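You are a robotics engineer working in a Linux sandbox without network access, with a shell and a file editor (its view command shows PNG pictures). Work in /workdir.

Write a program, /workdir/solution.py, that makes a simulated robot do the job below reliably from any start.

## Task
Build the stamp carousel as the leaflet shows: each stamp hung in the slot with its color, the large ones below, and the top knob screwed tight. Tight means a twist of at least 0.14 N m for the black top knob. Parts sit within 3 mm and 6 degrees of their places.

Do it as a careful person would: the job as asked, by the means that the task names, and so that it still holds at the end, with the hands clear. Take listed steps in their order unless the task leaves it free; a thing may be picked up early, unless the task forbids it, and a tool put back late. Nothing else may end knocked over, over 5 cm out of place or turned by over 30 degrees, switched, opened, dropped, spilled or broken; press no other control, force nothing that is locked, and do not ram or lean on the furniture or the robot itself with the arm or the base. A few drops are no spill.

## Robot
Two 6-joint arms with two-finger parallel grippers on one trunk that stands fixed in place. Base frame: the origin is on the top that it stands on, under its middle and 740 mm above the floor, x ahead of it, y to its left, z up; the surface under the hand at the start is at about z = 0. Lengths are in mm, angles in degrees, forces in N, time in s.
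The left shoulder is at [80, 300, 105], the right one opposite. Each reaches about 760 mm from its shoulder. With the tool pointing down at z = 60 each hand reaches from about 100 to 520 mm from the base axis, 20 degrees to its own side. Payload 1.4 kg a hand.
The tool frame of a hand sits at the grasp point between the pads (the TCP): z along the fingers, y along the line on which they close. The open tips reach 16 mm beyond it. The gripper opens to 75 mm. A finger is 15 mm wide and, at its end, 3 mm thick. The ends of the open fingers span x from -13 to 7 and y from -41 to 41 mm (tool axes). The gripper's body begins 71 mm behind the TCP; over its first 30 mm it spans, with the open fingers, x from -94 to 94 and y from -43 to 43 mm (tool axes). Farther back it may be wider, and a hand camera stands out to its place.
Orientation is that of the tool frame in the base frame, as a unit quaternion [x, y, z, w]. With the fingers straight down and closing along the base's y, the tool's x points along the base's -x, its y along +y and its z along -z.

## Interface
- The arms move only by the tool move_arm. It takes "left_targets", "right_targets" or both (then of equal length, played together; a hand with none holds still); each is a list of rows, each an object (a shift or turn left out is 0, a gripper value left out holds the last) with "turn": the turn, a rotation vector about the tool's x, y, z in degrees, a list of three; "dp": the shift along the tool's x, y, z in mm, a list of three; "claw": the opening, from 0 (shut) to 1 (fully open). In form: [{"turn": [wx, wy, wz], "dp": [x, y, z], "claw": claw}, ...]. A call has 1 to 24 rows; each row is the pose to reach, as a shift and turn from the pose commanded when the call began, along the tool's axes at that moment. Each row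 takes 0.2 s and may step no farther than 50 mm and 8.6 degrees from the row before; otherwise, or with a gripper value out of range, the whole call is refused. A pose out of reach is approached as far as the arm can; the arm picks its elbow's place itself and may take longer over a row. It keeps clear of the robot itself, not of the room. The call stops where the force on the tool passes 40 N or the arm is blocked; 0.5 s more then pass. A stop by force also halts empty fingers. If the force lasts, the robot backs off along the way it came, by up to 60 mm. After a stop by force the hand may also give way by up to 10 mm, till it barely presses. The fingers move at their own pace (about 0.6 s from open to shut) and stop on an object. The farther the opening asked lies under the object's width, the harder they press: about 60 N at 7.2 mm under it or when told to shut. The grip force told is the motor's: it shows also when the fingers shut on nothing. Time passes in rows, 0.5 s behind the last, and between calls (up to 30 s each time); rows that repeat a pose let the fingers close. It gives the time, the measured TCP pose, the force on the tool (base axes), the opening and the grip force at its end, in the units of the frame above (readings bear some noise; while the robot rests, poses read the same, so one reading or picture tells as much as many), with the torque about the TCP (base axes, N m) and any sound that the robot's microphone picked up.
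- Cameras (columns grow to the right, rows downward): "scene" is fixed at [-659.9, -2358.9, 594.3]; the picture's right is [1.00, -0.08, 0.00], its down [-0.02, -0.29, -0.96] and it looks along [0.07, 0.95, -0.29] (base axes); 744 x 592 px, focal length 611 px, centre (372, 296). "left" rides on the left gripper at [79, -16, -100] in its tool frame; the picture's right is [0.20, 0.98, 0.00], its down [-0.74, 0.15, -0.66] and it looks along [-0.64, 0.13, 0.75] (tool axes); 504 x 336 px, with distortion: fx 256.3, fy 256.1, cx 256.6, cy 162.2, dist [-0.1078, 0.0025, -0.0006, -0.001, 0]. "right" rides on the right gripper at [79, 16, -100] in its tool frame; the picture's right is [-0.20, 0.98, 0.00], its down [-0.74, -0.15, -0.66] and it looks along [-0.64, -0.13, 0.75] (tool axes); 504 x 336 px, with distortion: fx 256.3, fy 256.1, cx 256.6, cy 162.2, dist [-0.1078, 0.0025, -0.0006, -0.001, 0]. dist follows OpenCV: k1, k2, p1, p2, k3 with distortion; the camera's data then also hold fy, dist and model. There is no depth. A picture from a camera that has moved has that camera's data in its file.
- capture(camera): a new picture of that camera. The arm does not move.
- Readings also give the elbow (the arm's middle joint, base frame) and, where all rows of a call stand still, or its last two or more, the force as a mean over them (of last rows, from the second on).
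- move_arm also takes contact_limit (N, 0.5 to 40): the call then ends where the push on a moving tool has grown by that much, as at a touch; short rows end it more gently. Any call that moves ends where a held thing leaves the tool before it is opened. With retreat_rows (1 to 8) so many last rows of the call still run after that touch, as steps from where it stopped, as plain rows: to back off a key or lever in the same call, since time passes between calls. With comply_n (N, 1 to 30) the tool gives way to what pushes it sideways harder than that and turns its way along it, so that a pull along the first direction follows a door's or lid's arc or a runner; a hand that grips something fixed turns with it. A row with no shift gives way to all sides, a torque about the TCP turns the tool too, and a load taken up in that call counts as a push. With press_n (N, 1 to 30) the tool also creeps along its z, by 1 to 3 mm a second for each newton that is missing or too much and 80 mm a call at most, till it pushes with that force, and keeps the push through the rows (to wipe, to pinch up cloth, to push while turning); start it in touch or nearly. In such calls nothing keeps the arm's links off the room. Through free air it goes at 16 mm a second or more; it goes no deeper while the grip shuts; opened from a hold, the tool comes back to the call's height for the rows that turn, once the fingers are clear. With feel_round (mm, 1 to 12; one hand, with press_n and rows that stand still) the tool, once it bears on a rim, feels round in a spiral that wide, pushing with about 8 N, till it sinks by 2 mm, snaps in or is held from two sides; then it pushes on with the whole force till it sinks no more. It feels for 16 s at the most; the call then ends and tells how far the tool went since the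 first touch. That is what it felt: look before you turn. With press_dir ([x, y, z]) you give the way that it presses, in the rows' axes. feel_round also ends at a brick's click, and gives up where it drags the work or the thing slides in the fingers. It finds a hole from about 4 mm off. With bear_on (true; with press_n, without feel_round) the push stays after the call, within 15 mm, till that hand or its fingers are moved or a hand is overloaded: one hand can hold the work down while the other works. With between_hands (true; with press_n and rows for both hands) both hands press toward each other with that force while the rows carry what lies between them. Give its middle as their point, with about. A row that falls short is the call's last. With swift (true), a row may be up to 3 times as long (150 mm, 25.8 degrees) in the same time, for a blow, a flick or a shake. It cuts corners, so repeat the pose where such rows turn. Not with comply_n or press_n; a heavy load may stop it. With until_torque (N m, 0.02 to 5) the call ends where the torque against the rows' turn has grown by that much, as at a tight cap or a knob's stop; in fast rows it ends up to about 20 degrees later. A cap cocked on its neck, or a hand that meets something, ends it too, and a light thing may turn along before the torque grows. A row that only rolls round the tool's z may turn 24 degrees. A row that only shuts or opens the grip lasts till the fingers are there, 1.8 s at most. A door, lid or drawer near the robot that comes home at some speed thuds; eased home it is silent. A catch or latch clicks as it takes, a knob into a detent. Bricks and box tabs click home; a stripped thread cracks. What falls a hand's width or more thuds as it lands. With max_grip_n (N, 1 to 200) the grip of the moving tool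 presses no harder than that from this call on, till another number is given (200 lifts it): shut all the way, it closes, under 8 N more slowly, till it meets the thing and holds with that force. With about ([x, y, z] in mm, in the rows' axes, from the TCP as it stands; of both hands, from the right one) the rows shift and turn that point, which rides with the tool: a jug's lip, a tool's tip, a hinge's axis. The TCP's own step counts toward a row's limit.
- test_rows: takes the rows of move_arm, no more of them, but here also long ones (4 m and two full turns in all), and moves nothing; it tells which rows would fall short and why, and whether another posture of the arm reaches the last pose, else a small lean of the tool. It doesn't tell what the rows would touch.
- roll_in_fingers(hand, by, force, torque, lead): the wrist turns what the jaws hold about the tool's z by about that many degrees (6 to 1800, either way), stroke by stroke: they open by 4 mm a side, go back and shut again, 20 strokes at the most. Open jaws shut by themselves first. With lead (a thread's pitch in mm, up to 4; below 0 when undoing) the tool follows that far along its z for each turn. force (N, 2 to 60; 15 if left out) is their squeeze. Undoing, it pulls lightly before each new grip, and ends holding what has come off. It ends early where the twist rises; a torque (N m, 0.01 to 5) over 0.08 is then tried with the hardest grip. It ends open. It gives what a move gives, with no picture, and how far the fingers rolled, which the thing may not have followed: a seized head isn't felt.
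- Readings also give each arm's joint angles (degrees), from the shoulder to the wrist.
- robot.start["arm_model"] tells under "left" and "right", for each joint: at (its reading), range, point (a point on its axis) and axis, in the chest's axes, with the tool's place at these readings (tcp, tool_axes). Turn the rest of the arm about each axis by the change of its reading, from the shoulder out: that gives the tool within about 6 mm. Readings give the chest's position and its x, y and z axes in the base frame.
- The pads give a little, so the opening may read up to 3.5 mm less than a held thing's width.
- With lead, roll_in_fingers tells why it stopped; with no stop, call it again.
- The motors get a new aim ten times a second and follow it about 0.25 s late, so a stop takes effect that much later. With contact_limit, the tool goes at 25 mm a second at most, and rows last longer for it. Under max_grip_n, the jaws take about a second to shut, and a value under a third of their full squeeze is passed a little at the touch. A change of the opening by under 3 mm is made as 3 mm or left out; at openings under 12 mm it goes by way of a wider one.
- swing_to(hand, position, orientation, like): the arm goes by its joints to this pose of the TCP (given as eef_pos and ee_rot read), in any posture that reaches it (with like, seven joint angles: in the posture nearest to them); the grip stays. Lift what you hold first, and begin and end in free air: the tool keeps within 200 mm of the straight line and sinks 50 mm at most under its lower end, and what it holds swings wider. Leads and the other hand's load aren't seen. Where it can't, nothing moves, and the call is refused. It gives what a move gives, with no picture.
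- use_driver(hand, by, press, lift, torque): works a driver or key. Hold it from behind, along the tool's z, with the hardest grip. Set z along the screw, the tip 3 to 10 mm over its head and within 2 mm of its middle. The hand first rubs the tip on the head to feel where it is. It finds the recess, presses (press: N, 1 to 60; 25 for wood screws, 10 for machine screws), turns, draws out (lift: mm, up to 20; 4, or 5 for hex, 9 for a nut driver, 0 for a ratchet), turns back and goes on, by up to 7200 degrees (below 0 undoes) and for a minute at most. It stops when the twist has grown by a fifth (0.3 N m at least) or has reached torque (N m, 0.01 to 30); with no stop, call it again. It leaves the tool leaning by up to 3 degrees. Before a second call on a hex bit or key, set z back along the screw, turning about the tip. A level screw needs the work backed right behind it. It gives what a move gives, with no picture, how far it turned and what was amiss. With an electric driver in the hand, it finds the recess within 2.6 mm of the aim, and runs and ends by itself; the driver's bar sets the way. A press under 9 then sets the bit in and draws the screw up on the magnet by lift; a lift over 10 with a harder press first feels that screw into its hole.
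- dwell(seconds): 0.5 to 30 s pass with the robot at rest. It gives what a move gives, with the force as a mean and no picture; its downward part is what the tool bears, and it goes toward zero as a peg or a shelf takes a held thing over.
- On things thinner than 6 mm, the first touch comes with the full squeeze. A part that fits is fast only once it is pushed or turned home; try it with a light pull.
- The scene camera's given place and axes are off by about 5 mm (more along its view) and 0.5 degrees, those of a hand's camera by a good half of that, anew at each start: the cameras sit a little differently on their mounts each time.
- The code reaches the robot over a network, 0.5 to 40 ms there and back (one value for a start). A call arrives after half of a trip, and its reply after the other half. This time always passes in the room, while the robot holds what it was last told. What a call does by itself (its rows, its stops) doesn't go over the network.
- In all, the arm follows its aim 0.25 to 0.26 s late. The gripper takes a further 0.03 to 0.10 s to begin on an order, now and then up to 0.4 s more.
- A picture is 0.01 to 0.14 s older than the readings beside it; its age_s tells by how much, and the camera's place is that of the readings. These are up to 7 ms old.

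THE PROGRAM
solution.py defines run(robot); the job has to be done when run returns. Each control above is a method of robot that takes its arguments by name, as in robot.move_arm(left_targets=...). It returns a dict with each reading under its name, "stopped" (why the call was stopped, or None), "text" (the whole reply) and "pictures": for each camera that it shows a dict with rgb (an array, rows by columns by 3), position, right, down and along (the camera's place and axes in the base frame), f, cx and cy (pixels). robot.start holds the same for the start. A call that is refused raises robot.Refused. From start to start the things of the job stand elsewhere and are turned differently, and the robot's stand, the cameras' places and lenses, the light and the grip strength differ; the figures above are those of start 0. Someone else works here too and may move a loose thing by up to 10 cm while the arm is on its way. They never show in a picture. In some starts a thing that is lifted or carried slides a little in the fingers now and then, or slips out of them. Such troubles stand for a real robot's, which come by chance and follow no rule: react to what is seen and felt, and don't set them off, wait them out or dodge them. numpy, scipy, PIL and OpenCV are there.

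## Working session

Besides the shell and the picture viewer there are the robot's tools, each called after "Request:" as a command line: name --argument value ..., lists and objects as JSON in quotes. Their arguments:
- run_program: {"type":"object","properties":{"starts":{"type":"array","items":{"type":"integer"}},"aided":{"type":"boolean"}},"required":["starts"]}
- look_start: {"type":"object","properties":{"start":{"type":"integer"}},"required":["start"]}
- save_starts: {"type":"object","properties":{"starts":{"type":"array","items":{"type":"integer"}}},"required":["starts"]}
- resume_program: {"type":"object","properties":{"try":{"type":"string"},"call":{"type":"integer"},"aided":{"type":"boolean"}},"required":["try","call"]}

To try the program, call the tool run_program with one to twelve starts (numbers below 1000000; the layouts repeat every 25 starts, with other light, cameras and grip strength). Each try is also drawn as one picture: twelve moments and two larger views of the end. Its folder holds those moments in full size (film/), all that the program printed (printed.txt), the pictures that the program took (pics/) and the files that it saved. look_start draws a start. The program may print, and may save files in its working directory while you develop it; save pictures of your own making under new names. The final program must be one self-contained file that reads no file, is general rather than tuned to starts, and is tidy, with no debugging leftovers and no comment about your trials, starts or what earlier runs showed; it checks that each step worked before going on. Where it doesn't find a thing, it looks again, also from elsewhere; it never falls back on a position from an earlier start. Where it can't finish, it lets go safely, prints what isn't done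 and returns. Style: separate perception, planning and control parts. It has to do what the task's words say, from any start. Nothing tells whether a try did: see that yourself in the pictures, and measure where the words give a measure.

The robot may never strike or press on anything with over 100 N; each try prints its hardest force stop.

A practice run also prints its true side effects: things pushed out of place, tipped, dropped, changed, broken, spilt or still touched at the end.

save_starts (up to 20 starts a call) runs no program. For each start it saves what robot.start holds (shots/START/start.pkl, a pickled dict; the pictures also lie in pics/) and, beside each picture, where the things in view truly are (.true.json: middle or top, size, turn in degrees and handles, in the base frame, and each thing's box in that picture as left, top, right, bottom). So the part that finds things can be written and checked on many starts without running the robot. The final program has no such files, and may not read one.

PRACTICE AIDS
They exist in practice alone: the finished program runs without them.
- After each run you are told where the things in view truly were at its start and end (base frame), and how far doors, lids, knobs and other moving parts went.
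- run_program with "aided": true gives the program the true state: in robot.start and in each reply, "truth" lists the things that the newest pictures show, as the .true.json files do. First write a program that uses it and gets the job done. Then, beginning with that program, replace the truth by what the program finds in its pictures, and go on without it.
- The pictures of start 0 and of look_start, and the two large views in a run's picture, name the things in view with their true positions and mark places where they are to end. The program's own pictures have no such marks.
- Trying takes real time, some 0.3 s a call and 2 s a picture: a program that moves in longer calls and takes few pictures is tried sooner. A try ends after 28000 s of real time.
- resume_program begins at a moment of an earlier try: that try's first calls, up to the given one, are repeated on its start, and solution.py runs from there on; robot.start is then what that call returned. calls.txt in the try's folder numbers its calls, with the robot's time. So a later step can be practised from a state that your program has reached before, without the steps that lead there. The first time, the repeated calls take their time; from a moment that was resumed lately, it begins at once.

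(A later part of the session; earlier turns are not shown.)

```bash
cd /workdir; cat src/g_space.py src/h_plan.py
```

```text
# ======================================================================================
# Planning: free space, routes and places to look from
# ======================================================================================

def balls(points, radius):
    return np.concatenate([points, np.broadcast_to(radius, points.shape[:-1])[..., None]], -1)


def hand_balls(hand, opening):
    """The fingers, gripper and camera as balls (x, y, z, radius) in the tool's frame."""
    pieces = [balls(box(np.linspace(-83, -3, 6), np.linspace(-40, 40, 6), [-73]), 12),
              balls(box((-69, -44, -19), (-26, 0, 26), [-102]), 27),
              balls(np.array([[22, 0, -116], [42, -5, -116], [62, -10, -116]]) * [1, SIDES[hand], 1], 14),
              balls(np.array([[87, -17 * SIDES[hand], -110]]), 27)]
    for z in (14.5, 9, 2, -7, -18, -31, -45, -54):
        back, radius = np.interp(z, FINGER[:, 0], FINGER[:, 1]), np.interp(z, FINGER[:, 0], FINGER[:, 2]) / 2
        x = np.linspace(back + radius, FINGER_EDGE - radius, int((FINGER_EDGE - back) / (6 + radius)) + 1)
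        pieces.append(balls(box(x, np.array([-1, 1]) * (opening / 2 + radius), [z]), radius))
    return np.concatenate(pieces)


def arm_balls(points):
    """Balls along the arm from the middle of the upper arm to the wrist."""
    shares = np.array([[3, 3, 0, 0], [1.5, 4.5, 0, 0], [0, 6, 0, 0], [0, 5, 1, 0], [0, 4, 2, 0], [0, 3, 3, 0],
                       [0, 2, 4, 0], [0, 1, 5, 0], [0, 0, 6, 0], [0, 0, 3, 3], [0, 0, 0, 6]]) / 6
    return balls(shares @ points, 46)


def own_room(joints, hand):
    """The room between a hand and its own arm's base plate and upper arm. The robot stops the hand
    well short of them, at a room of about 7."""
    spheres = np.array([(-56, 0, -59, 67), (82, -18.5 * SIDES[hand], -120, 19), (-4.5, 52, -61, 20), (-4.5, -52, -61, 20),
                        (1, 41, -5, 13.5), (1, -41, -5, 13.5)])
    points, tools = links(joints)
    centres = apply(tools, spheres[:, :3])
    room = []
    for start, end, radius in ((*box([2], (-71, 71), [46]), 37.5), (points[:, None, 0], points[:, None, 1], 46)):
        share = np.clip(np.sum((centres - start) * (end - start), -1) / np.sum((end - start) ** 2, -1), 0, 1)
        room.append(np.linalg.norm(centres - start - share[..., None] * (end - start), axis=-1) - spheres[:, 3] - radius)
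    return 7 + np.min(room, (0, 2)) / 2


@dataclass
class Bench:
    """The bounds of the work: its sides, the leaflets that lean back from a line in front and end
    on the left, and the edge beyond which other work lies flat on the table to the right."""
    sides: tuple
    front: float = 540.0
    leaflets_end: float = np.inf
    other_work: float = -np.inf

    def room(self, x, y, z):
        ahead = np.maximum(0.88 * (self.front + 0.5 * z - x), y - self.leaflets_end)
        beside = np.minimum(y - self.sides[0], self.sides[1] - y)
        return np.minimum(np.minimum(ahead, beside), np.maximum(y - self.other_work, z - 32))


class Space:
    """What an arm has to keep clear of: upright columns, the bench's bounds and a floor."""

    FAR, TIP_GRACE = 30.0, 11.0

    def __init__(self, model, columns, bench, floor=0.0):
        self.model, self.bench, self.floor = model, bench, floor
        self.columns = np.array(columns, np.float32)

    def around(self, spheres):
        """The clearance, up to FAR, of each set of balls in a stack."""
        x, y, z, radius = np.moveaxis(spheres.astype(np.float32), -1, 0)
        free = np.minimum((self.bench.room(x, y, z) - radius).min(-1), self.FAR)
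        low = np.stack([(axis - radius).min(-1) for axis in (x, y, z)], -1)[:, None] - self.FAR
        high = np.stack([(axis + radius).max(-1) for axis in (x, y, z)], -1)[:, None] + self.FAR
        cx, cy, size, bottom, top = self.columns.T
        close = np.all((low < np.c_[cx + size, cy + size, top]) & (high > np.c_[cx - size, cy - size, bottom]), -1)
        for index in np.flatnonzero(close.any(0)):
            near = close[:, index]
            beside = np.hypot(x[near] - cx[index], y[near] - cy[index]) - size[index]
            beyond = np.maximum(bottom[index] - z[near], z[near] - top[index])
            distance = np.hypot(np.maximum(beside, 0), np.maximum(beyond, 0))
            distance += np.minimum(np.maximum(beside, beyond), 0) - radius[near]
            free[near] = np.minimum(free[near], distance.min(-1))
        return free

    def rooms(self, joints, opening, load=None):
        """For each setting of the joints: the room around the arm and the points that it carries,
        and their height. The fingertips count as higher than they are, as they have to reach down."""
        free, height = np.full((2, len(joints)), -99.0)
        local = hand_balls(self.model.hand, opening)
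        valid = np.flatnonzero(joint_room(joints) > 0.5)
        for some in np.split(valid, np.arange(500, len(valid), 500)) if len(valid) else ():
            points, tools = self.model.links(joints[some])
            hand = balls(apply(tools, local[:, :3]), local[:, 3])
            height[some] = np.min(hand[..., 2] - local[:, 3] + self.TIP_GRACE * (local[:, 2] > -10), -1)
            free[some] = np.min([self.around(hand), self.around(arm_balls(points)),
                                 own_room(joints[some], self.model.hand)], 0)
            if load is not None:
                carried = apply(tools, load)
                height[some] = np.minimum(height[some], carried[..., 2].min(-1))
                free[some] = np.minimum(free[some], self.around(balls(carried, 0)))
        return free, height

    def clearance(self, joints, opening):
        free, height = self.rooms(joints, opening)
        return np.minimum(free, height - self.floor)

    def costs(self, tools, opening):
        """For each sequence of tool poses: how awkward it is, and infinity where it is not possible."""
        joints = self.model.joints(tools)
        room = joint_ease(joints).min(-1)
        free = np.zeros(room.shape)
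        free[room > 3] = self.clearance(joints[room > 3].reshape(-1, 6), opening).reshape(-1, tools.shape[-3]).min(1)
        costs = 2 * np.clip(1 - room / 15, 0, 1) ** 2 + 4 * np.clip(1 - free / 14, 0, 1) ** 2
        costs += np.sum((abs(joints[..., 4:]).max(-2) / [80, 160]) ** 2, -1)
        return np.where(free > 3, costs, np.inf)


def joint_ease(joints):
    """The joints' room to their limits, where a stretched elbow counts as a limit too."""
    return np.minimum(joint_room(joints), np.nan_to_num(0.6 * (joints[..., 2] - FOREARM_BEND - 5), nan=-90))


def joint_line(start, goal):
    return np.linspace(start, goal, int(abs(goal - start) @ JOINT_LEVERS / 22) + 2)


def find_route(space, start, goal, opening, load=None, margin=22.0):
    """A clear path of the joints, or None. Trees grow from both ends, mostly upward, until they meet."""
    tightest, lowest = space.rooms(np.array([start, goal]), opening, load)
    places = links(np.array([start, goal]))[1][:, :3, 3]

    def farthest(a, b):
        """How far the line from a to b is clear. Near the ends, room and height need only grow."""
        line = joint_line(a, b)[1:]
        away = np.linalg.norm(links(line)[1][:, None, :3, 3] - places, axis=2)
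        free, height = space.rooms(line, opening, load)
        clear = ((free >= np.minimum(margin, (tightest - 1.5 + 0.15 * away).min(1)))
                 & (height >= np.minimum(space.floor + margin, (lowest - 3 + 0.2 * away).min(1))))
        return b if clear.all() else line[clear.argmin() - 2] if clear.argmin() > 1 else None

    def grow(branches, target):
        branch = min(branches, key=lambda branch: np.linalg.norm((branch[-1] - target) * JOINT_LEVERS))
        tip = farthest(branch[-1], target)
        if tip is not None:
            branches.append(branch + [tip])
        return tip

    def shortened(stops):
        stops = [a + (b - a) * share for a, b in zip(stops, stops[1:]) for share in (0, 0.33, 0.67)] + [goal]
        path, at = [start], 0
        while at < len(stops) - 1:
            at = next((to for to in range(len(stops) - 1, at, -1) if farthest(stops[at], stops[to]) is stops[to]), at + 1)
            path.extend(joint_line(path[-1], stops[at])[1:])
        return np.array(path[1:])

    chance, trees = np.random.default_rng(0), ([[start]], [[goal]])
    if farthest(start, goal) is goal:
        return joint_line(start, goal)[1:]
    for attempt in range(200):
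        side = attempt % 2
        target = trees[side][chance.integers(len(trees[side]))][-1] + chance.uniform(8, 40) * chance.normal(
            [0, -0.7, -0.2, -0.3, 0, 0], [0.6, 0.6, 0.7, 0.6, 0.3, 0.4])
        tip = grow(trees[side], np.clip(target, JOINT_LOW + 4, JOINT_HIGH - 4))
        if tip is not None and grow(trees[1 - side], tip) is tip:
            return shortened(trees[0][-1] + trees[1][-1][-2::-1])
    return None


def high_lookouts():
    """Settings of the joints that hold the hand above the tallest thing of the kit."""
    raised = solve_joints(np.array([tool_pose((reach, 0, 265), 0, tilt)
                                    for reach, tilt in ((230, 29), (310, 29), (390, 33), (470, 47))]))
    turns = [(swivel, 0, 0, 0, sway, roll) for swivel in range(-90, 91, 15) for sway in (-25, 0, 25)
             for roll in (-110, -60, 0, 60, 110)]
    return (raised[:, None] + np.array(turns)).reshape(-1, 6)


def choose_lookouts(space, view, points, need, most):
    """Lookouts that together show each point as often as is needed, and the need that is left."""
    settings = high_lookouts()
    settings = settings[space.clearance(settings, SHUT) > 22]
    quality = sight_quality(view, space.model.camera(settings), points)
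    chosen = []
    while len(chosen) < most and len(settings):
        gains = np.minimum(quality, need).sum(1)
        best = gains.argmax()
        if gains[best] < 0.015 * len(points):
            break
        chosen.append(settings[best])
        need = np.maximum(need - quality[best], 0)
        quality[abs(settings - settings[best]).max(1) < 28] = 0
    return sorted(chosen, key=lambda joints: (joints[5], joints[0])), need


# ======================================================================================
# Planning: which hand takes which part, how, and where it takes it
# ======================================================================================

class Trouble(Exception):
    """A step did not work; the caller may try again."""


@dataclass
class Grip:
    """How a kind of part is held. The point pad of the tool meets its axis at that height, or higher
    if the fingertips would come under floor. Then its width, the squeeze (N) and its weight (kg)."""
    pad: tuple
    height: float
    floor: float
    width: float
    force: float
    weight: float

    @property
    def opening(self):
        return self.width + 21

    @property
    def narrow_opening(self):
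        return self.width + 13

    @property
    def grasps(self):
        """The tool in the part's frame, for each of the headings and tilts."""
        tools = tool_pose(np.zeros(3), HEADINGS[:, None], TILTS) @ frame(position=np.negative(self.pad))
        lowest = apply(tools, finger_hulls(0)[0])[..., 2].min(-1)
        return shifted(tools, np.maximum(self.height, self.floor + 1.5 - lowest)[..., None] * UP)


GRIPS = {"large stamp": Grip((1, 0, 9), 55, 44.6, 21.6, 20, 0.015),
         "small stamp": Grip((1, 0, 9), 49, 38.6, 17.6, 20, 0.01),
         "long sleeve": Grip((0, 0, 6), 54, 0, 20.5, 25, 0.015),
         "short sleeve": Grip((0, 0, 6), 32, 0, 20.5, 25, 0.01),
         "large wheel": Grip((0, 0, 7), 22, PLATE_TOP, 22, 40, 0.07),
         "small wheel": Grip((0, 0, 7), 22, PLATE_TOP, 22, 40, 0.05),
         "collar": Grip((3, 0, 13), 5, 0, 25.2, 25, 0.037),
         "knob": Grip((0, 0, 1), 21, 0, 28.3, 40, 0.02)}
HEADINGS = np.arange(0, 360, 10.0)
TILTS = np.array([-45, -30, -15, 0, 12, 25, 33, 40, 46, 52, 60.0])
SIDE_TILTS = np.array([-42, -38, -34, -30, -15, 0, 15, 28, 33, 38, 42.0])
HANDY_TILTS = np.where((TILTS >= 0) & (TILTS < 45), ((TILTS - 25) / 18) ** 2, np.inf)
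# Straight ways up from the table: their slant, their rise and their cost.
WAYS = ((0, 74, 0), (-0.6, 74, 0.6), (0.6, 74, 0.6), (-1.3, 74, 1.3), (0.6, 32, 2), (-0.6, 32, 2), (1.8, 24, 2.5))
# At its slot, a stamp is led from that far out and up (hover) by the mouth to over the end.
SLOT_HOVER, SLOT_MOUTH, SLOT_END = (56, 40), 37.0, (-0.8, 4)
ROUTE_FLOOR, POST_HOVER, TURN_STEP = 64.0, POST_TOP + 14, 15
CAROUSEL_RADIUS, NEIGHBOURHOOD = 96.0, 140.0
FINISHED = [turned("", (88, 40), (88, 107)).points, turned("", (71, 120), (71, 182)).points]


def side_grasps(kind, rest):
    """The tool in the frame of a part that lies on its side: its middle is between the fingertips."""
    middle = apply(rest, [SHAPES[kind].middle * UP])[0]
    return inverse(rest) @ tool_pose(middle, [[0], [180]], SIDE_TILTS).reshape(-1, 4, 4) @ frame(position=(-1, 0, -11))


def spun(grasps, rest=np.eye(4)):
    """A row of these grasps for each heading to which a part that rests in this way may be turned."""
    return inverse(rest) @ standing(0, 0, 0, HEADINGS[:, None]) @ rest @ grasps


def first_row(costs):
    return np.where(HEADINGS[:, None] == 0, costs, np.inf)


def lifted(tools, slant, rise):
    """The tools risen, and moved along the gap between their jaws by slant for each mm of that."""
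    along = unit(np.cross(tools[..., :3, 1], UP))
    return shifted(tools, np.asarray(rise)[..., None] * (UP + slant * along))


def aimed_tools(point, headings, tilts, distances):
    """The tool pointing at a point from each of these headings, tilts and distances."""
    tools = tool_pose(point, np.reshape(headings, (-1, 1, 1)), np.reshape(tilts, (-1, 1)))
    return (tools @ standing(0, 0, np.negative(distances))).reshape(-1, 4, 4)


def neck_play(wheel):
    """How far a stamp is raised in its slot for the plate to be in the middle of its neck."""
    return (STAMPS[CARRIES[wheel]][3] - FLARE_TOP - PLATE_TOP) / 2


def parked(hand):
    return np.array([20.0 * SIDES[hand], -38, 100, 80, 0, 0])


@dataclass
class Step:
    """One thing to do with a part: to "take" it, to bring it to the "table", the "post" or its "slot",
    or to "turn" the wheel by it. pose is where it is or is to go, way one of WAYS."""
    cost: float
    action: str = ""
    hand: str = ""
    part: Part = None
    grasp: np.ndarray = None
    pose: np.ndarray = None
    way: int = 0
    angle: float = 0.0


def cheapest(steps):
    return min(steps, key=lambda step: step.cost, default=Step(np.inf))


def least(costs):
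    return np.unravel_index(np.argmin(costs), costs.shape)


@dataclass
class Hold:
    """The ways in which a hand can take a part; or how it holds it, turned to each heading."""
    hand: str
    part: Part
    grasps: np.ndarray
    costs: np.ndarray
    ways: np.ndarray = None

    def step(self, later, action, **where):
        """The first step of the best way, given what each grasp will cost later on."""
< truncated lines 321-411 >
...turned, wheel.shape.bulk[1] - 13 * UP)]
        own = [part for part in self.scene.all_of(CARRIES[kind]) if not part.resting]
        space = self.space(hand, [wheel, *own], hulls)
        way = turned @ slot_pose(kind, 0, *np.transpose([SLOT_HOVER, (SLOT_MOUTH, neck_play(kind)), (0, 0), (0, 28)]))
        tools = way @ grasps[..., None, :, :]
        costs = space.costs(tools, GRIPS[CARRIES[kind]].narrow_opening) + self.penalties(hand, tools[..., 2, :, :])
        return costs + self.sight_costs(tools[..., 2, :, :] @ space.model.mount, apply(way[2], [shape.middle * UP])[0])

    def has_passage(self, hand, wheel, angle):
        """Whether a stamp has room to come into the slot that points to this heading."""
        kind, play = wheel.kind, neck_play(wheel.kind)
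        own = [part for part in self.scene.all_of(CARRIES[kind]) if not part.resting]
        way = slot_pose(kind, 0, *np.transpose([SLOT_HOVER, (SLOT_MOUTH, play), (24, play), (12, play)]))
        points = apply(self.scene.pose @ standing(0, 0, SEATS[kind], angle) @ way, SHAPES[CARRIES[kind]].cloud)
        return bool(self.space(hand, [wheel, *own]).around(balls(points, 0)).min() > 7)

    def sight_costs(self, cameras, head):
        """How badly each camera pose shows a hanging stamp: too flat, too steep, or from behind the post."""
        rays, post = unit(cameras[..., :3, 3] - head), self.scene.pose[:3, 3] - head
        slope = ((np.arcsin(rays[..., 2]) / RAD - 33) / 16) ** 2
        return np.where(slope < 4, slope, np.inf) + 4 * np.clip(1 - abs(wrap(heading(rays) - heading(post))) / 40, 0, 1)

    def holds(self, parts):
        """The one way in which a part is held now, or else the ways to take any of these."""
        for hand, arm in self.arms.items():
            part = self.scene.held_by(arm)
            if part:
                return [Hold(hand, part, spun(inverse(part.place.offset)), first_row(0))]
        return self.takes(parts)

    def takes(self, parts, **changes):
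        holds = []
        for hand, part in itertools.product(self.hands, parts):
            grasps = side_grasps(part.kind, part.place.rest) if part.lying else GRIPS[part.kind].grasps
            costs, ways = self.table_costs(hand, part, part.pose, grasps, **changes)
            if part.lying:
                grasps, costs, ways = spun(grasps), first_row(costs), ways[None]
            holds.append(Hold(hand, part, grasps, costs + self.SWITCH * (hand != self.last[0]), ways))
        return [hold for hold in holds if hold.costs.min() < np.inf]

    def free_spots(self, part, hands, lying=False):
        """Places on the table, well apart, where these hands could leave and take the part."""
        post = self.scene.pose[:2, 3]
        spots = table_grid((140, 470), (post[1] - 370, post[1] + 540), 15).reshape(-1, 3)
        areas = [(post, CAROUSEL_RADIUS + 25)] + [(arm.model.base[:2, 3], 90) for arm in self.arms.values()]
        rooms = [np.linalg.norm(spots[:, :2] - centre, axis=1) - radius for centre, radius in areas]
        rooms += [other.distance(spots) - NEIGHBOURHOOD * (other is self.wanted)
                  for other in self.scene.parts if other is not part and other.resting]
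        room = np.minimum(np.min(rooms, 0), self.bench.room(*spots.T)) - (55 if lying else part.shape.radius)
        merit = np.where(room > 12, np.minimum(room, 55), -np.inf)
        for hand in hands:
            merit -= 0.2 * np.maximum(abs(np.linalg.norm(spots - self.arms[hand].model.base[:3, 3], axis=1) - 330), 70)
        chosen = []
        while len(chosen) < 7 and merit.max() > -np.inf:
            chosen.append(spots[merit.argmax()])
            merit[np.linalg.norm(spots - chosen[-1], axis=1) < 60] = -np.inf
        return chosen

    def relay(self, hold, later, rest=np.eye(4)):
        """The best way by a place on the table; later has, for each hand, the cost of each grasp from there."""
        part, lying, steps = hold.part, lean_of(rest) > 45, []
        grasps = spun(side_grasps(part.kind, rest), rest) if lying else GRIPS[part.kind].grasps
        for taker in (hand for hand in later if later[hand].min() < np.inf):
            for spot in self.free_spots(part, {hold.hand, taker}, lying):
                leaving, ways = self.table_costs(hold.hand, part, standing(*spot) @ rest, spun(hold.grasps[0], rest))
                taking = self.table_costs(taker, part, standing(*spot) @ rest, grasps, built=True)[0]
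                for shift, yaw in enumerate(HEADINGS):
                    onward = (np.roll(taking, -shift, 0) + later[taker]).min() + self.RELAY
                    steps.append(hold.step(np.roll(leaving, -shift, 0) + onward, "table",
                                           pose=standing(*spot, yaw) @ rest, way=ways[shift, 0]))
        return cheapest(steps)

    def lay_down(self, hold):
        """The best way by a place where a part lies so that it can be taken again and stood up."""
        part, steps = hold.part, []
        for rest in [part.place.rest] if part.lying else rests_of(part.kind)[2:]:
            grasps, later = spun(side_grasps(part.kind, rest)), {}
            for hand in self.hands:
                costs = [self.table_costs(hand, part, standing(*spot), grasps)[0] for spot in self.free_spots(part, [hand])]
                later[hand] = first_row(self.RELAY + np.min(costs + [np.full(grasps.shape[:2], np.inf)], (0, 1)))
            steps.append(self.relay(hold, later, rest))
        return cheapest(steps)

    def in_the_way(self, part):
        """Whether the carousel would touch a part, or make it too hard to take."""
        distance = part.distance(self.scene.pose[:3, 3])
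        return distance < CAROUSEL_RADIUS or (distance < 2 * CAROUSEL_RADIUS and all(
            hold.costs.min() > 2.7 for hold in self.takes([part], built=True)))

    def clear_away(self, parts):
        """The next step toward standing one of the parts where it is out of the carousel's way."""
        nearest = min(self.hands, key=lambda hand: gap(self.arms[hand].model.base, self.scene.pose)[0])
        later = {hand: HANDY_TILTS + 2.0 * (hand != nearest) for hand in self.hands}
        holds = self.holds(parts)
        steps = [self.relay(hold, later) for hold in holds]
        if cheapest(steps).cost > 2 * self.RELAY + 1:
            steps += [self.lay_down(hold) for hold in holds if hold.part.lying or hold.ways is None]
        return cheapest(steps)

    def make_way(self, part):
        """The first step toward moving a neighbour that keeps the hands from a part."""
        self.wanted = part
        near = [other for other in self.scene.parts if other.resting and not other.fitted and other is not part
                and part.distance(other.centre) < NEIGHBOURHOOD]
        near.sort(key=lambda other: (not self.takes([part], without=other), part.distance(other.centre)))
        return next((step for other in near if (step := self.clear_away([other])).cost < np.inf), Step(np.inf))

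    def thread(self, parts):
        """The next step toward putting the one part in this list on the post."""
        part, holds, steps = parts[0], self.holds(parts), []
        for hold in holds:
            costs, heights = self.post_costs(hold.hand, part, hold.grasps)
            best = least(costs)
            steps.append(hold.step(costs.min(0), "post", pose=standing(0, 0, heights[best], HEADINGS[best[0]])))
        if cheapest(steps).cost > self.RELAY + 1:
            later = {hand: self.post_costs(hand, part, GRIPS[part.kind].grasps)[0].min(0) for hand in self.hands}
            steps += [self.relay(hold, later) for hold in holds]
        return cheapest(steps)

    def hang(self, stamps):
        """The next step toward hanging one of these stamps: with the wheel as it stands, after
        turning the wheel, or after standing the stamp elsewhere."""
        wheel, holds = self.scene.wheel_for(stamps[0]), self.holds(stamps)
        usual, count = GRIPS[stamps[0].kind].grasps, 360 // TURN_STEP

        @functools.cache
        def table(hand, notch):
            angle = yaw_of(wheel.pose) + notch * TURN_STEP
            return self.slot_costs(hand, wheel, angle, usual), 0 if self.has_passage(hand, wheel, angle) else np.inf

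        def hanging(hand, stamp, shift):
            return sum(table(hand, (self.notch(wheel, stamp) + shift) % count))

        if holds and holds[0].ways is None:
            hold, angle = holds[0], self.slot_heading(holds[0].part)
            steps = [hold.step(self.slot_costs(hold.hand, wheel, angle, hold.grasps), "slot")]
            steps *= self.has_passage(hold.hand, wheel, angle)
        else:
            steps = [hold.step(hanging(hold.hand, hold.part, 0), "slot") for hold in holds]
        if cheapest(steps).cost < self.TURN + 1.5:
            return cheapest(steps)
        turns = self.turns(wheel, lambda hand, notch: table(hand, notch % count)[0])
        for hold, (shift, turn) in itertools.product(holds, turns.items()):
            if shift and hold.ways is not None:
                steps.append(replace(turn, cost=turn.cost + (hold.costs + hanging(hold.hand, hold.part, shift)).min()))
        if cheapest(steps).cost > self.RELAY + 2:
            for hold in holds:
                steps.append(self.relay(hold, {hand: np.min([turn.cost + hanging(hand, hold.part, shift)
                                                             for shift, turn in turns.items()], 0)
                                               for hand in self.hands}))
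                if steps[-1].cost < self.RELAY + 4:
                    break
        return cheapest(steps)

    @staticmethod
    def notch(wheel, stamp):
        """The angle of a stamp's slot on the wheel, in steps of turning."""
        return wheel.dots.index(stamp.color) * 360 // len(wheel.dots) // TURN_STEP

    def slot_heading(self, stamp):
        return heading(self.scene.seat_of(stamp)[:3, 3] - self.scene.pose[:3, 3])

    def turns(self, wheel, table):
        """For each number of notches that the wheel can be turned by its stamps: the first step, at the whole cost."""
        count, grasps = 360 // TURN_STEP, GRIPS[CARRIES[wheel.kind]].grasps
        hung = [stamp for stamp in self.scene.all_of(CARRIES[wheel.kind]) if stamp.fitted]
        best, queue = {0: Step(0.0)}, [0]
        while queue:
            shift = queue.pop(0)
            for hand, stamp, sense in itertools.product(self.hands, hung, (-1, 1)):
                start = self.notch(wheel, stamp) + shift
                costs = table(hand, start)
                for notches in range(sense, 9 * sense, sense):
                    costs = np.maximum(costs, table(hand, start + notches))
                    cost, end = best[shift].cost + self.TURN + 0.5 * costs.min(), (shift + notches) % count
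                    if cost < best.get(end, Step(np.inf)).cost - 0.01:
                        best[end] = replace(best[shift], cost=cost) if shift else Step(
                            cost, "turn", hand, stamp, grasps[least(costs)], angle=notches * TURN_STEP)
                        queue.append(end)
        return best

    def reseat(self, stamp):
        """The best way to take hold of a stamp where it hangs."""
        wheel, grasps = self.scene.wheel_for(stamp), GRIPS[stamp.kind].grasps
        tables = {hand: self.slot_costs(hand, wheel, self.slot_heading(stamp), grasps) for hand in self.hands}
        return cheapest(Step(costs.min(), "turn", hand, stamp, grasps[least(costs)]) for hand, costs in tables.items())

    def stroke(self, knob):
        """The best way to turn the knob: the grasp in the post's frame at which a stroke starts, and its angle."""
        grasps, steps = GRIPS["knob"].grasps, []
        for hand in self.hands:
            tools = self.scene.pose @ standing(0, 0, [SEATS["knob"], POST_HOVER + 12])[None, None] @ grasps[:, :, None]
            costs = self.space(hand, [knob]).costs(tools, GRIPS["knob"].narrow_opening)
            costs += self.penalties(hand, tools[:, :, 0]) + ((TILTS - 36) / 15) ** 2
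            for width in range(4, 12):
                worst = np.max([np.roll(costs, shift, 0) for shift in range(width + 1)], 0)
                steps.append(Step(worst.min() - 0.3 * width, "turn", hand, knob, grasps[least(worst)], angle=-10 * width))
        return cheapest(steps)

    def lookout(self, tools, point, room, sight):
        """The best hand and pose of these for a look at a point; sight prices the rays from there to the camera."""
        best = (np.inf, None, None)
        for hand in self.hands:
            model = self.arms[hand].model
            joints = model.joints(tools)
            free = self.space(hand, floor=ROUTE_FLOOR).clearance(joints, SHUT)
            costs = np.where((free > room) & (joint_ease(joints) > 6), self.penalties(hand, tools), np.inf)
            costs += sight((tools @ model.mount)[:, :3, 3] - point) + self.SWITCH * (hand != self.last[0])
            costs += np.nan_to_num(abs(joints[:, 4:]) / 160).sum(1)
            best = min(best, (costs.min(), hand, tools[costs.argmin()]), key=lambda option: option[0])
        if best[0] == np.inf:
            raise Trouble("no hand can look there")
        return best[1:]

    def close_look(self, point, facing=None):
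        """A hand and the pose of its tool for a close look at the point, if possible along the direction facing."""
        def sight(rays):
            slant = unit(rays)[:, 2] if facing is None else abs(unit(rays) @ facing)
            return abs(np.linalg.norm(rays, axis=1) - 263) / 100 + 3 * abs(slant - 0.8)

        return self.lookout(aimed_tools(point, HEADINGS[::2], (0, 15, 30, 45), (100, 150, 210)), point, 18, sight)

    def side_look(self, stamp):
        """A hand and the pose of its tool for a look under the wheel at the block of a hanging stamp."""
        def sight(rays):
            slope = (np.arcsin(unit(rays)[:, 2]) / RAD - 34) / 8
            aside = abs(wrap(heading(rays) - self.slot_heading(stamp))) / 45
            costs = slope ** 2 + aside ** 2 + np.linalg.norm(rays, axis=1) / 50
            return np.where(aside + 0.5 * np.maximum(slope, 0) < 1.5, costs, np.inf)

        tools = aimed_tools(stamp.centre, HEADINGS, (20, 28, 35, 42, 50), (42, 60, 85))
        return self.lookout(tools, stamp.pose[:3, 3] + 9 * UP, 11, sight)

    def route(self, arm, goal):
        """A clear path of the joints for an arm with what it holds, or None."""
        other = next(other for other in self.arms.values() if other is not arm)
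        part = self.scene.held_by(arm)
        floor = ROUTE_FLOOR if self.scene.one("foot") else POST_TOP + 7
        space = self.space(arm.hand, [part], floor=floor, other_joints=other.joints)
        load = apply(part.place.offset, part.shape.cloud) if part else None
        routes = (find_route(space, arm.joints, goal, arm.opening, load, margin) for margin in (22, 12))
        return next((route for route in routes if route is not None), None)
```

```bash
cd /workdir; sed -n 118,222p src/h_plan.py
```

```text
class Hold:
    """The ways in which a hand can take a part; or how it holds it, turned to each heading."""
    hand: str
    part: Part
    grasps: np.ndarray
    costs: np.ndarray
    ways: np.ndarray = None

    def step(self, later, action, **where):
        """The first step of the best way, given what each grasp will cost later on."""
        index = least(self.costs + later)
        cost = (self.costs + later)[index]
        if self.ways is None:
            return Step(cost, action, self.hand, self.part, self.grasps[0, 0], **where)
        return Step(cost, "take", self.hand, self.part, self.grasps[index], self.part.pose, self.ways[index])


class Planner:
    """Chooses steps by their costs, which grow as a pose gets cramped or awkward."""

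    SWITCH, TURN, RELAY = 0.4, 1.5, 4.5

    def __init__(self, scene, arms):
        self.scene, self.arms = scene, arms
        self.first_spread = [arm.pose[1, 3] for arm in arms.values()]
        self.shunned, self.last, self.wanted = [], (None, None), None

    @property
    def hands(self):
        return [hand for hand, arm in self.arms.items() if self.scene.map.knows(arm.model)]

    @property
    def bench(self):
        if not self.scene.one("foot"):
            spread = self.first_spread + [part.pose[1, 3] for part in self.scene.parts]
            return Bench((min(spread) - 140, max(spread) + 140))
        x, y = self.scene.pose[:2, 3]
        return Bench((y - 900, y + 635), x + 210, y + 265, y - 378)

    def space(self, hand, ignore=(), more=(), floor=0.0, other_joints=None):
        """The room of a hand among the parts, the robot's own pieces and more hulls."""
        other = next(arm for arm in self.arms.values() if arm.hand != hand)
        points, tool = other.model.links(parked(other.hand) if other_joints is None else other_joints)
        body = np.vstack([arm_balls(points), balls(apply(tool, [[-44, 0, -90], [-10, 0, -20], [87, 0, -110]]), 60)])
        columns = [(x, y, radius, z - radius, z + radius) for x, y, z, radius in body]
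        columns += [(*arm.model.base[:2, 3], 42, 0, 140) for arm in self.arms.values()] + [(-50, 0, 60, 0, 1500)]
        hulls = [hull for part in self.scene.parts if part not in ignore and not part.lost for hull in part.hulls]
        return Space(self.arms[hand].model, columns + [column(hull) for hull in [*hulls, *more]], self.bench, floor)

    def shun(self):
        """Makes the pose that a hand last went to costly, so that the next try is a different one."""
        self.shunned.append(self.last)

    def penalties(self, hand, tools):
        added = np.zeros(tools.shape[:-2])
        for pose in (pose for which, pose in self.shunned if which == hand):
            near = np.linalg.norm(tools[..., :2, 3] - pose[:2, 3], axis=-1) < 70
            added += 1.5 * near * (np.sum(tools[..., :3, :3] * pose[:3, :3], (-1, -2)) > 1 + 2 * np.cos(22 * RAD))
        return added

    def table_costs(self, hand, part, pose, grasps, built=False, without=None):
        """The cost of each grasp for taking a part at this pose or leaving it there, and the number
        of its way up. With built, the carousel counts as finished."""
        space = self.space(hand, [part, without], [apply(self.scene.pose, hull) for hull in FINISHED] * built)
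        opening, tools, load = GRIPS[part.kind].opening, pose @ grasps, apply(pose, part.shape.cloud)
        space.bench.other_work = min(space.bench.other_work, load[:, 1].min() - 25)
        level = abs(tools[..., 2, 1]) < 0.15
        below = np.full(level.shape, np.inf)
        below[level] = space.costs(tools[level][:, None], opening)
        room = min(8, space.around(balls(load[None], 0))[0] - 1)
        costs, ways = np.full(below.shape, np.inf), np.zeros(below.shape, int)
        for number, (slant, rise, extra) in enumerate(WAYS):
            open_ = costs > below + extra + 0.3
            start = tools[open_][:, None]
            poses = lifted(start, slant, rise * np.array([0.3, 0.65, 1]))
            cost = np.maximum(below[open_], space.costs(poses, opening)) + extra
            carried = load + (poses - start)[..., None, :3, 3]
            cost[space.around(balls(carried.reshape(len(cost), 3 * len(load), 3), 0)) < room] = np.inf
            ways[open_] = np.where(cost < costs[open_], number, ways[open_])
            costs[open_] = np.minimum(cost, costs[open_])
        return costs + self.penalties(hand, tools) + 4 * np.maximum(tools[..., 2, 0], 0) ** 2, ways

    def post_costs(self, hand, part, grasps):
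        """The cost of each grasp for putting a part on the post, and the height at which to let go."""
        seat = SEATS[part.kind]
        heights = np.linspace(POST_HOVER, seat, int((POST_HOVER - seat) / 14) + 2)
        tools = (self.scene.pose @ standing(0, 0, heights))[:, None, None] @ grasps
        costs = np.maximum.accumulate(self.space(hand, [part]).costs(tools[..., None, :, :], GRIPS[part.kind].opening))
        costs += np.where((heights < POST_TOP - 40) | (heights == seat), (heights - seat) / 9, np.inf)[:, None, None]
        lowest, costs = heights[costs.argmin(0)], costs.min(0) + self.penalties(hand, tools[0])
        if part.kind == "knob":
            costs = np.max([np.roll(costs, shift, 0) for shift in range(7)], 0)
        return costs, lowest

    def slot_costs(self, hand, wheel, angle, grasps):
        """The cost of each grasp for hanging a stamp in the slot that points to this heading."""
        kind, slots = wheel.kind, len(wheel.dots)
        shape, turned = SHAPES[CARRIES[kind]], self.scene.pose @ standing(0, 0, SEATS[kind], angle)
        hulls = [apply(turned @ slot_pose(kind, slot * 360 / slots), hull)
                 for slot in (-2, -1, 1, 2) for hull in shape.bulk[::3]]
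        hulls += [apply(turned, wheel.shape.bulk[0]), apply(turned, wheel.shape.bulk[1] - 13 * UP)]
        own = [part for part in self.scene.all_of(CARRIES[kind]) if not part.resting]
        space = self.space(hand, [wheel, *own], hulls)
        way = turned @ slot_pose(kind, 0, *np.transpose([SLOT_HOVER, (SLOT_MOUTH, neck_play(kind)), (0, 0), (0, 28)]))
        tools = way @ grasps[..., None, :, :]
```

```bash
cd /workdir; cat src/k_control.py src/m_job.py
```

```text
# ======================================================================================
# Control: moving a soft arm precisely
# ======================================================================================

class Stopped(Trouble):
    """The robot ended a move before its last row."""


class Friction:
    """How far each joint trails its command, learned from the moves made."""

    USUAL = np.array([[0.42, 0.0, 0.0], [0.38, 0.15, -0.1], [0.45, 0.13, -0.25],
                      [0.95, 0.38, -0.05], [0.9, 0.8, 0.0], [0.7, 0.0, 0.0]])
    FIRMNESS = np.diag([2.0, 40.0, 3.0])
    SOFTNESS = np.array([0.72, 0.72, 0.72, 5.7, 5.7, 5.7])

    def __init__(self):
        self.normal = np.tile(self.FIRMNESS, (6, 1, 1))
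        self.moment = self.USUAL @ self.FIRMNESS
        self.terms = self.USUAL.copy()
        self.payload = 0.0

    def band(self, joints):
        """The middle and half the width of the range of commands at which a joint stays put."""
        sag = self.SOFTNESS * gravity_load(joints, 0, self.payload)
        return self.terms[:, 2] - sag, self.terms[:, 0] + self.terms[:, 1] * abs(gravity_load(joints))

    def learn(self, joints, short, sense):
        """Takes in by how much the joints that moved in this sense fell short."""
        causes = np.stack([sense, sense * abs(gravity_load(joints)), np.ones(6)], 1)
        causes *= ((sense != 0) & (abs(short) < 0.7))[:, None]
        self.normal += causes[:, :, None] * causes[:, None]
        self.moment += causes * (np.sum(causes * self.terms, 1) + short)[:, None]
        self.terms = np.linalg.solve(self.normal, self.moment[..., None])[..., 0]


def paced(path, speed, ease):
    """Rows along a path of joints, about speed mm each; with ease they die down at the end."""
    steps = np.maximum(np.linalg.norm(np.diff(links(path)[1][:, :3, 3], axis=0), axis=1),
                       5 * abs(np.diff(path, axis=0)).max(1))
    length = np.r_[0, np.cumsum(steps + 1e-6)]
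    places, step = [0.0], 0.0
    while places[-1] < length[-1]:
        left = length[-1] - places[-1]
        step = min(speed, step + 14, 0.42 * left + 0.25 if ease else 0.6 * left + 5)
        places.append(places[-1] + step)
    return np.stack([np.interp(places[1:], length, joint) for joint in path.T], 1)


class Arm:
    """One arm: its readings, its model and the moves that it can make."""

    ROWS, ROW_SHIFT, ROW_TURN = 24, 48.0, 8.3

    def __init__(self, robot, hand, model):
        self.robot, self.hand, self.model = robot, hand, model
        self.friction = Friction()
        self.claw, self.sense = 1.0, np.zeros(6)
        self._read(robot.start)
        self.command = self.joints.copy()

    def _read(self, reply):
        """Takes the joints from all that tells about them: their own readings and the tool's pose."""
        angles, side = reply[f"{self.hand}_joint angles"], -SIDES[self.hand]
        joints = np.array([side * angles[0], angles[1], angles[3], angles[4], side * (angles[5] - 90),
                           side * angles[6]])
        told = frame(Rotation.from_quat(reply[f"{self.hand}_ee_rot"]).as_matrix(), reply[f"{self.hand}_eef_pos"])
        misses = to_twist(inverse(arm_base(self.hand) @ links(joints + 0.01 * np.eye(7, 6, -1))[1]) @ told)
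        slope = (misses[0] - misses[1:]).T / 0.01
        self.joints = joints + np.linalg.solve(slope.T @ slope + 2.5 * np.eye(6), slope.T @ misses[0])
        self.opening = reply[f"{self.hand}_width"]
        self.torque = reply[f"{self.hand}_wrist_torque"][2]

    @property
    def pose(self):
        return self.model.tool(self.joints, self.sense)

    @property
    def strain(self):
        """Each joint's push as a share of its friction: beyond 1, something holds it back."""
        middle, half = self.friction.band(self.joints)
        return (self.command - self.joints - middle) / half

    def synchronize(self):
        """Makes the robot's commanded pose a known one, where the arm is."""
        self.command = np.clip(self.joints + self.friction.band(self.joints)[0], JOINT_LOW + 1, JOINT_HIGH - 1)
        pose = arm_base(self.hand) @ links(self.command)[1]
        try:
            self._read(self.robot.swing_to(hand=self.hand, position=pose[:3, 3].tolist(),
                                           orientation=Rotation.from_matrix(pose[:3, :3]).as_quat().tolist()))
        except self.robot.Refused:
            self.command = self.joints.copy()

    def _rows(self, commands):
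        steps = to_twist(inverse(links(self.command)[1]) @ links(commands)[1])
        return {f"{self.hand}_targets": [{"dp": step[:3].tolist(), "turn": step[3:].tolist(), "claw": self.claw}
                                         for step in steps]}

    def send(self, commands, **options):
        """Plays these joint commands, a row for each, and more where a step is too long for one."""
        rows = [self.command]
        for command in np.clip(commands, JOINT_LOW + 0.3, JOINT_HIGH - 0.3):
            shift, turn = gap(*links([rows[-1], command])[1])
            count = int(1.05 * max(shift / self.ROW_SHIFT, turn / self.ROW_TURN)) + 1
            rows.extend(np.linspace(rows[-1], command, count + 1)[1:])
        for end in range(len(rows), 1, -self.ROWS)[::-1]:
            batch = rows[max(end - self.ROWS, 1):end]
            try:
                reply = self.robot.move_arm(**self._rows(batch), **options)
            except self.robot.Refused as refusal:
                raise Stopped(refusal) from None
            self._read(reply)
            self.command = batch[-1]
            hindrance = reply["stopped"] or next((reply[key] for key in reply if "out of reach" in key), None)
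            if hindrance:
                self.synchronize()
                raise Stopped(hindrance)

    def _leading(self, rows):
        """Commands that are ahead of these joints by their friction, and the way each pushes at the end."""
        pushes = [np.clip(self.strain, -1, 1)]
        for move in np.diff(rows, axis=0, prepend=[self.joints]):
            pushes.append(np.clip(pushes[-1] + move / 0.2, -1, 1))
            self.sense = np.clip(self.sense + move / 0.2, -1, 1)
        middle, half = self.friction.band(rows)
        return rows + middle + half * pushes[1:], pushes[-1]

    def push_through(self, rows, **options):
        """Plays these joints, a row for each, and keeps pushing at the end."""
        self.send(self._leading(rows)[0], **options)

    def relax(self):
        self.send([self.joints + self.friction.band(self.joints)[0]])

    def follow(self, path, speed=38.0, end="rest"):
        """Leads the joints along the path.

        It ends at "rest", eased in with the joints relaxed, the same after a "touch" that may
        have held it back, still pushing ("push"), or just "roughly".
        """
        eased = end in ("rest", "touch")
        rows = paced(np.vstack([self.joints, path]), speed, eased)
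        slid = abs(rows[-1] - np.vstack([self.joints, rows])[-9:][0]) > 0.7
        commands, push = self._leading(rows)
        if eased:
            commands = np.vstack([commands, commands[-1] - np.outer([0, 0.5, 1], self.friction.band(rows[-1])[1] * push)])
        self.send(commands)
        if end == "rest":
            self.friction.learn(self.joints, rows[-1] - self.joints, np.rint(push) * slid)

    def joints_along(self, poses):
        """The readings at which the tool is at these poses, when it comes there along them."""
        moves = np.diff(self.model.joints(poses), axis=0, prepend=[self.model.joints(self.pose)])
        path = self.model.joints(poses, np.clip(self.sense + np.cumsum(moves, 0) / 0.2, -1, 1))
        if joint_room(path).min() < 0:
            raise Trouble("out of reach")
        return path

    def slide(self, *poses, speed=10.0, end="rest"):
        """Moves the tool through the poses on straight lines."""
        lines = [between(a, b, np.linspace(0, 1, int(sum(gap(a, b)) / 8) + 2)[1:])
                 for a, b in zip((self.pose,) + poses, poses)]
        self.follow(self.joints_along(np.concatenate(lines)), speed, end)

    def grip(self, opening, force=200):
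        self.claw = float(np.clip(opening / FULL_OPENING, 0, 1))
        self.send([self.command], max_grip_n=force)


# ======================================================================================
# The job
# ======================================================================================

class Unfinished(Exception):
    """The job cannot go on."""


class Job(Fitter):
    LOOSE_KINDS = [kind for kind in SHAPES if kind not in WHEELS and kind != "foot"]

    def __init__(self, robot):
        super().__init__(robot)
        self.lenses = {hand: self.look(arm, robot.start) for hand, arm in self.arms.items()}

    @property
    def stretch(self):
        """The range of y in which the kit may lie."""
        return self.scene.pose[1, 3] + np.array([-450, 560]) if self.scene.one("foot") else (-700, 1100)

    def raise_hands(self):
        for arm in self.arms.values():
            arm.synchronize()
            place = arm.pose[:3, 3]
            arm.slide(tool_pose([*place[:2], 265], heading(place - arm.model.base[:3, 3]), 33), speed=25, end="roughly")

    def look_round(self, views):
        """Adds pictures of the whole table from above, and finds the wheels and the foot on the way."""
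        points = table_grid((20, 545), (-700, 1100), 26).reshape(-1, 3) + 20 * UP
        reach = {hand: np.linalg.norm(points - arm_base(hand)[:3, 3], axis=1) for hand in SIDES}
        needs = {hand: np.where(points[:, 1] * side > -60, 2.5, 1.0) * (reach[hand] > 70) * (reach[hand] < 740)
                 for hand, side in SIDES.items()}
        for hand in list(SIDES) * 3:
            arm, need, (low, high) = self.arms[hand], needs[hand], self.stretch
            need *= (points[:, 1] > low) & (points[:, 1] < high)
            wheels = [wheel.centre for wheel in self.scene.parts if wheel.kind in WHEELS and wheel.resting]
            if hand not in self.planner.hands:
                need += sum(4.0 * (np.linalg.norm(points - wheel, axis=1) < 90) for wheel in wheels)
            space, new = self.planner.space(hand, floor=POST_TOP + 7), []
            chosen, needs[hand] = choose_lookouts(space, self.lenses[hand], points, need, 6)
            for joints in chosen:
                with suppress(Trouble):
                    if arm.opening > 2 * SHUT:
                        arm.grip(SHUT)
                    self.travel(arm, arm.model.tool(joints), "roughly")
                    new.append(self.look(arm))
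            views += new
            self.scene.find_wheels(new)
            self.scene.discover(views, ["foot"], self.stretch, 0.66)

    def find_missing(self, views):
        """Finds the parts in these pictures, with a close look wherever one may be."""
        visited = []
        for attempt in range(9):
            leads = self.scene.discover(views, self.LOOSE_KINDS, self.stretch, 0.7)
            leads = [lead for lead in leads if all(np.linalg.norm(lead - old) > 45 for old in visited)]
            if not self.scene.missing() or not leads:
                break
            visited.append(leads[0])
            for side in range(2):
                with suppress(Trouble):
                    views.append(self.look_closely(leads[0] + 30 * UP))
                    self.scene.review(views[-1])
        self.scene.discover(views, self.LOOSE_KINDS, self.stretch, 0.58)

    def survey(self, views):
        for attempt in range(2):
            self.look_round(views)
            if self.scene.one("foot"):
                self.find_missing(views)
            if not self.scene.missing():
                break
        if not all(self.scene.one(kind) for kind in ("foot", *WHEELS)):
            raise Unfinished("the foot and both wheels were not all found")
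        self.scene.read_colors(views)

    def begin(self):
        views = list(self.lenses.values())
        self.scene.find_wheels(views)
        self.raise_hands()
        self.survey(views)

    def read_label(self, stamp):
        stamp.inspected += 1
        view = self.look_closely(stamp.pose[:3, 3] + 12 * UP, stamp.pose[:3, 1])
        self.confirm(view, stamp)

    def search(self, part):
        """Looks for a lost part around the place where it was last known."""
        centre, views = part.pose[:3, 3] * [1, 1, 0] + 20 * UP, []
        for shift in [np.zeros(3)] * 2 + list(circle(110, count=5)):
            with suppress(Trouble):
                views.append(self.look_closely(centre + shift))
                self.scene.review(views[-1])
                if self.scene.refind(views[-2:], part, 130 + np.linalg.norm(shift), 0.66):
                    return
        self.look_round(views)
        if not self.scene.refind(views, part, 500, 0.66):
            part.abandoned = True
            raise Trouble(f"the {part} was not found")

    def advance(self, parts, plan):
        """Does the next thing that one of these parts needs; plan chooses among those on the table."""
        for held in filter(None, map(self.scene.held_by, self.arms.values())):
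            step = plan([held]) if held in parts else Step(np.inf)
            return self.perform(step if step.cost < np.inf else self.planner.clear_away([held]))
        for part in parts:
            if part.lost:
                return self.search(part)
            if part.lying:
                parts, plan = [part], self.planner.clear_away
                break
            if not part.resting:
                return self.perform(self.planner.reseat(part)) if part.kind in STAMPS else self.inspect(part)
            if part.kind in STAMPS and part.label < 0.6 and part.inspected < 3:
                return self.read_label(part)
        step = plan(parts)
        if step.cost == np.inf:
            step = self.planner.make_way(parts[0])
            parts[0].abandoned = step.cost == np.inf
        return self.perform(step)

    def perform(self, step):
        if step.cost == np.inf:
            raise Trouble("no hand can do the next step")
        {"take": self.take, "table": self.leave, "post": self.thread, "slot": self.hang, "turn": self.turn}[step.action](step)

    def persist(self, pending, act, patience):
        """Acts on the parts that pending lists until there are none, and tries again after trouble."""
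        troubles = 0
        for attempt in range(5 * patience):
            parts = [part for part in pending() if not part.abandoned]
            if not parts or troubles > patience:
                return
            try:
                act(parts)
            except Trouble as trouble:
                print(f"Trying again: {trouble}.")
                troubles += 1
                self.planner.shun()
                for arm in self.arms.values():
                    self.notice_loss(arm)

    def make_room(self):
        """Moves what stands too near the post, before the large wheel comes over it."""
        def pending():
            return [part for part in self.scene.parts if not part.fitted and part.kind != "large wheel"
                    and (not part.resting or self.planner.in_the_way(part))]

        self.persist(pending, lambda parts: self.advance(parts[:1], self.planner.clear_away), 8)

    def fit(self, kind, plan):
        def pending():
            return [part for part in self.scene.all_of(kind) if not part.fitted]

        self.persist(pending, lambda parts: self.advance(parts, plan), 6 + 2 * COUNTS[kind])
        if kind in self.scene.missing():
            self.survey([])
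        for part in pending():
            part.abandoned = False
        self.persist(pending, lambda parts: self.advance(parts, plan), 8)
        if kind in SEATS and (pending() or kind in self.scene.missing()):
            raise Unfinished(f"the {kind} could not be fitted")

    def build(self):
        self.begin()
        for kind in SEATS:
            if kind == "large wheel":
                self.make_room()
            self.fit(kind, self.planner.thread)
            if kind in CARRIES:
                self.fit(CARRIES[kind], self.planner.hang)
        knob = self.scene.one("knob")
        self.persist(lambda: [knob] * (not knob.tight),
                     lambda parts: self.tighten(knob) if knob.fitted else self.advance(parts, self.planner.thread), 6)

    def finish(self):
        """Puts down what is still held, clears the hands, and tells what is not done."""
        for arm in self.arms.values():
            self.persist(lambda: [part for part in [self.scene.held_by(arm)] if part],
                         lambda parts: self.leave(self.planner.clear_away(parts)), 3)
        for arm in self.arms.values():
            with suppress(Trouble):
                self.park(arm)
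        undone = [f"{part} not fitted" for part in self.scene.parts if not part.fitted]
        undone += [f"{kind} not found" for kind in self.scene.missing()]
        undone += ["knob not tight"] * (not any(part.tight for part in self.scene.parts))
        print("Not done: " + ", ".join(undone) + "." if undone else "The carousel is built and its knob is tight.")


def run(robot):
    job = Job(robot)
    try:
        job.build()
    except (Unfinished, Trouble) as reason:
        print(f"Stopping: {reason}.")
    job.finish()
```

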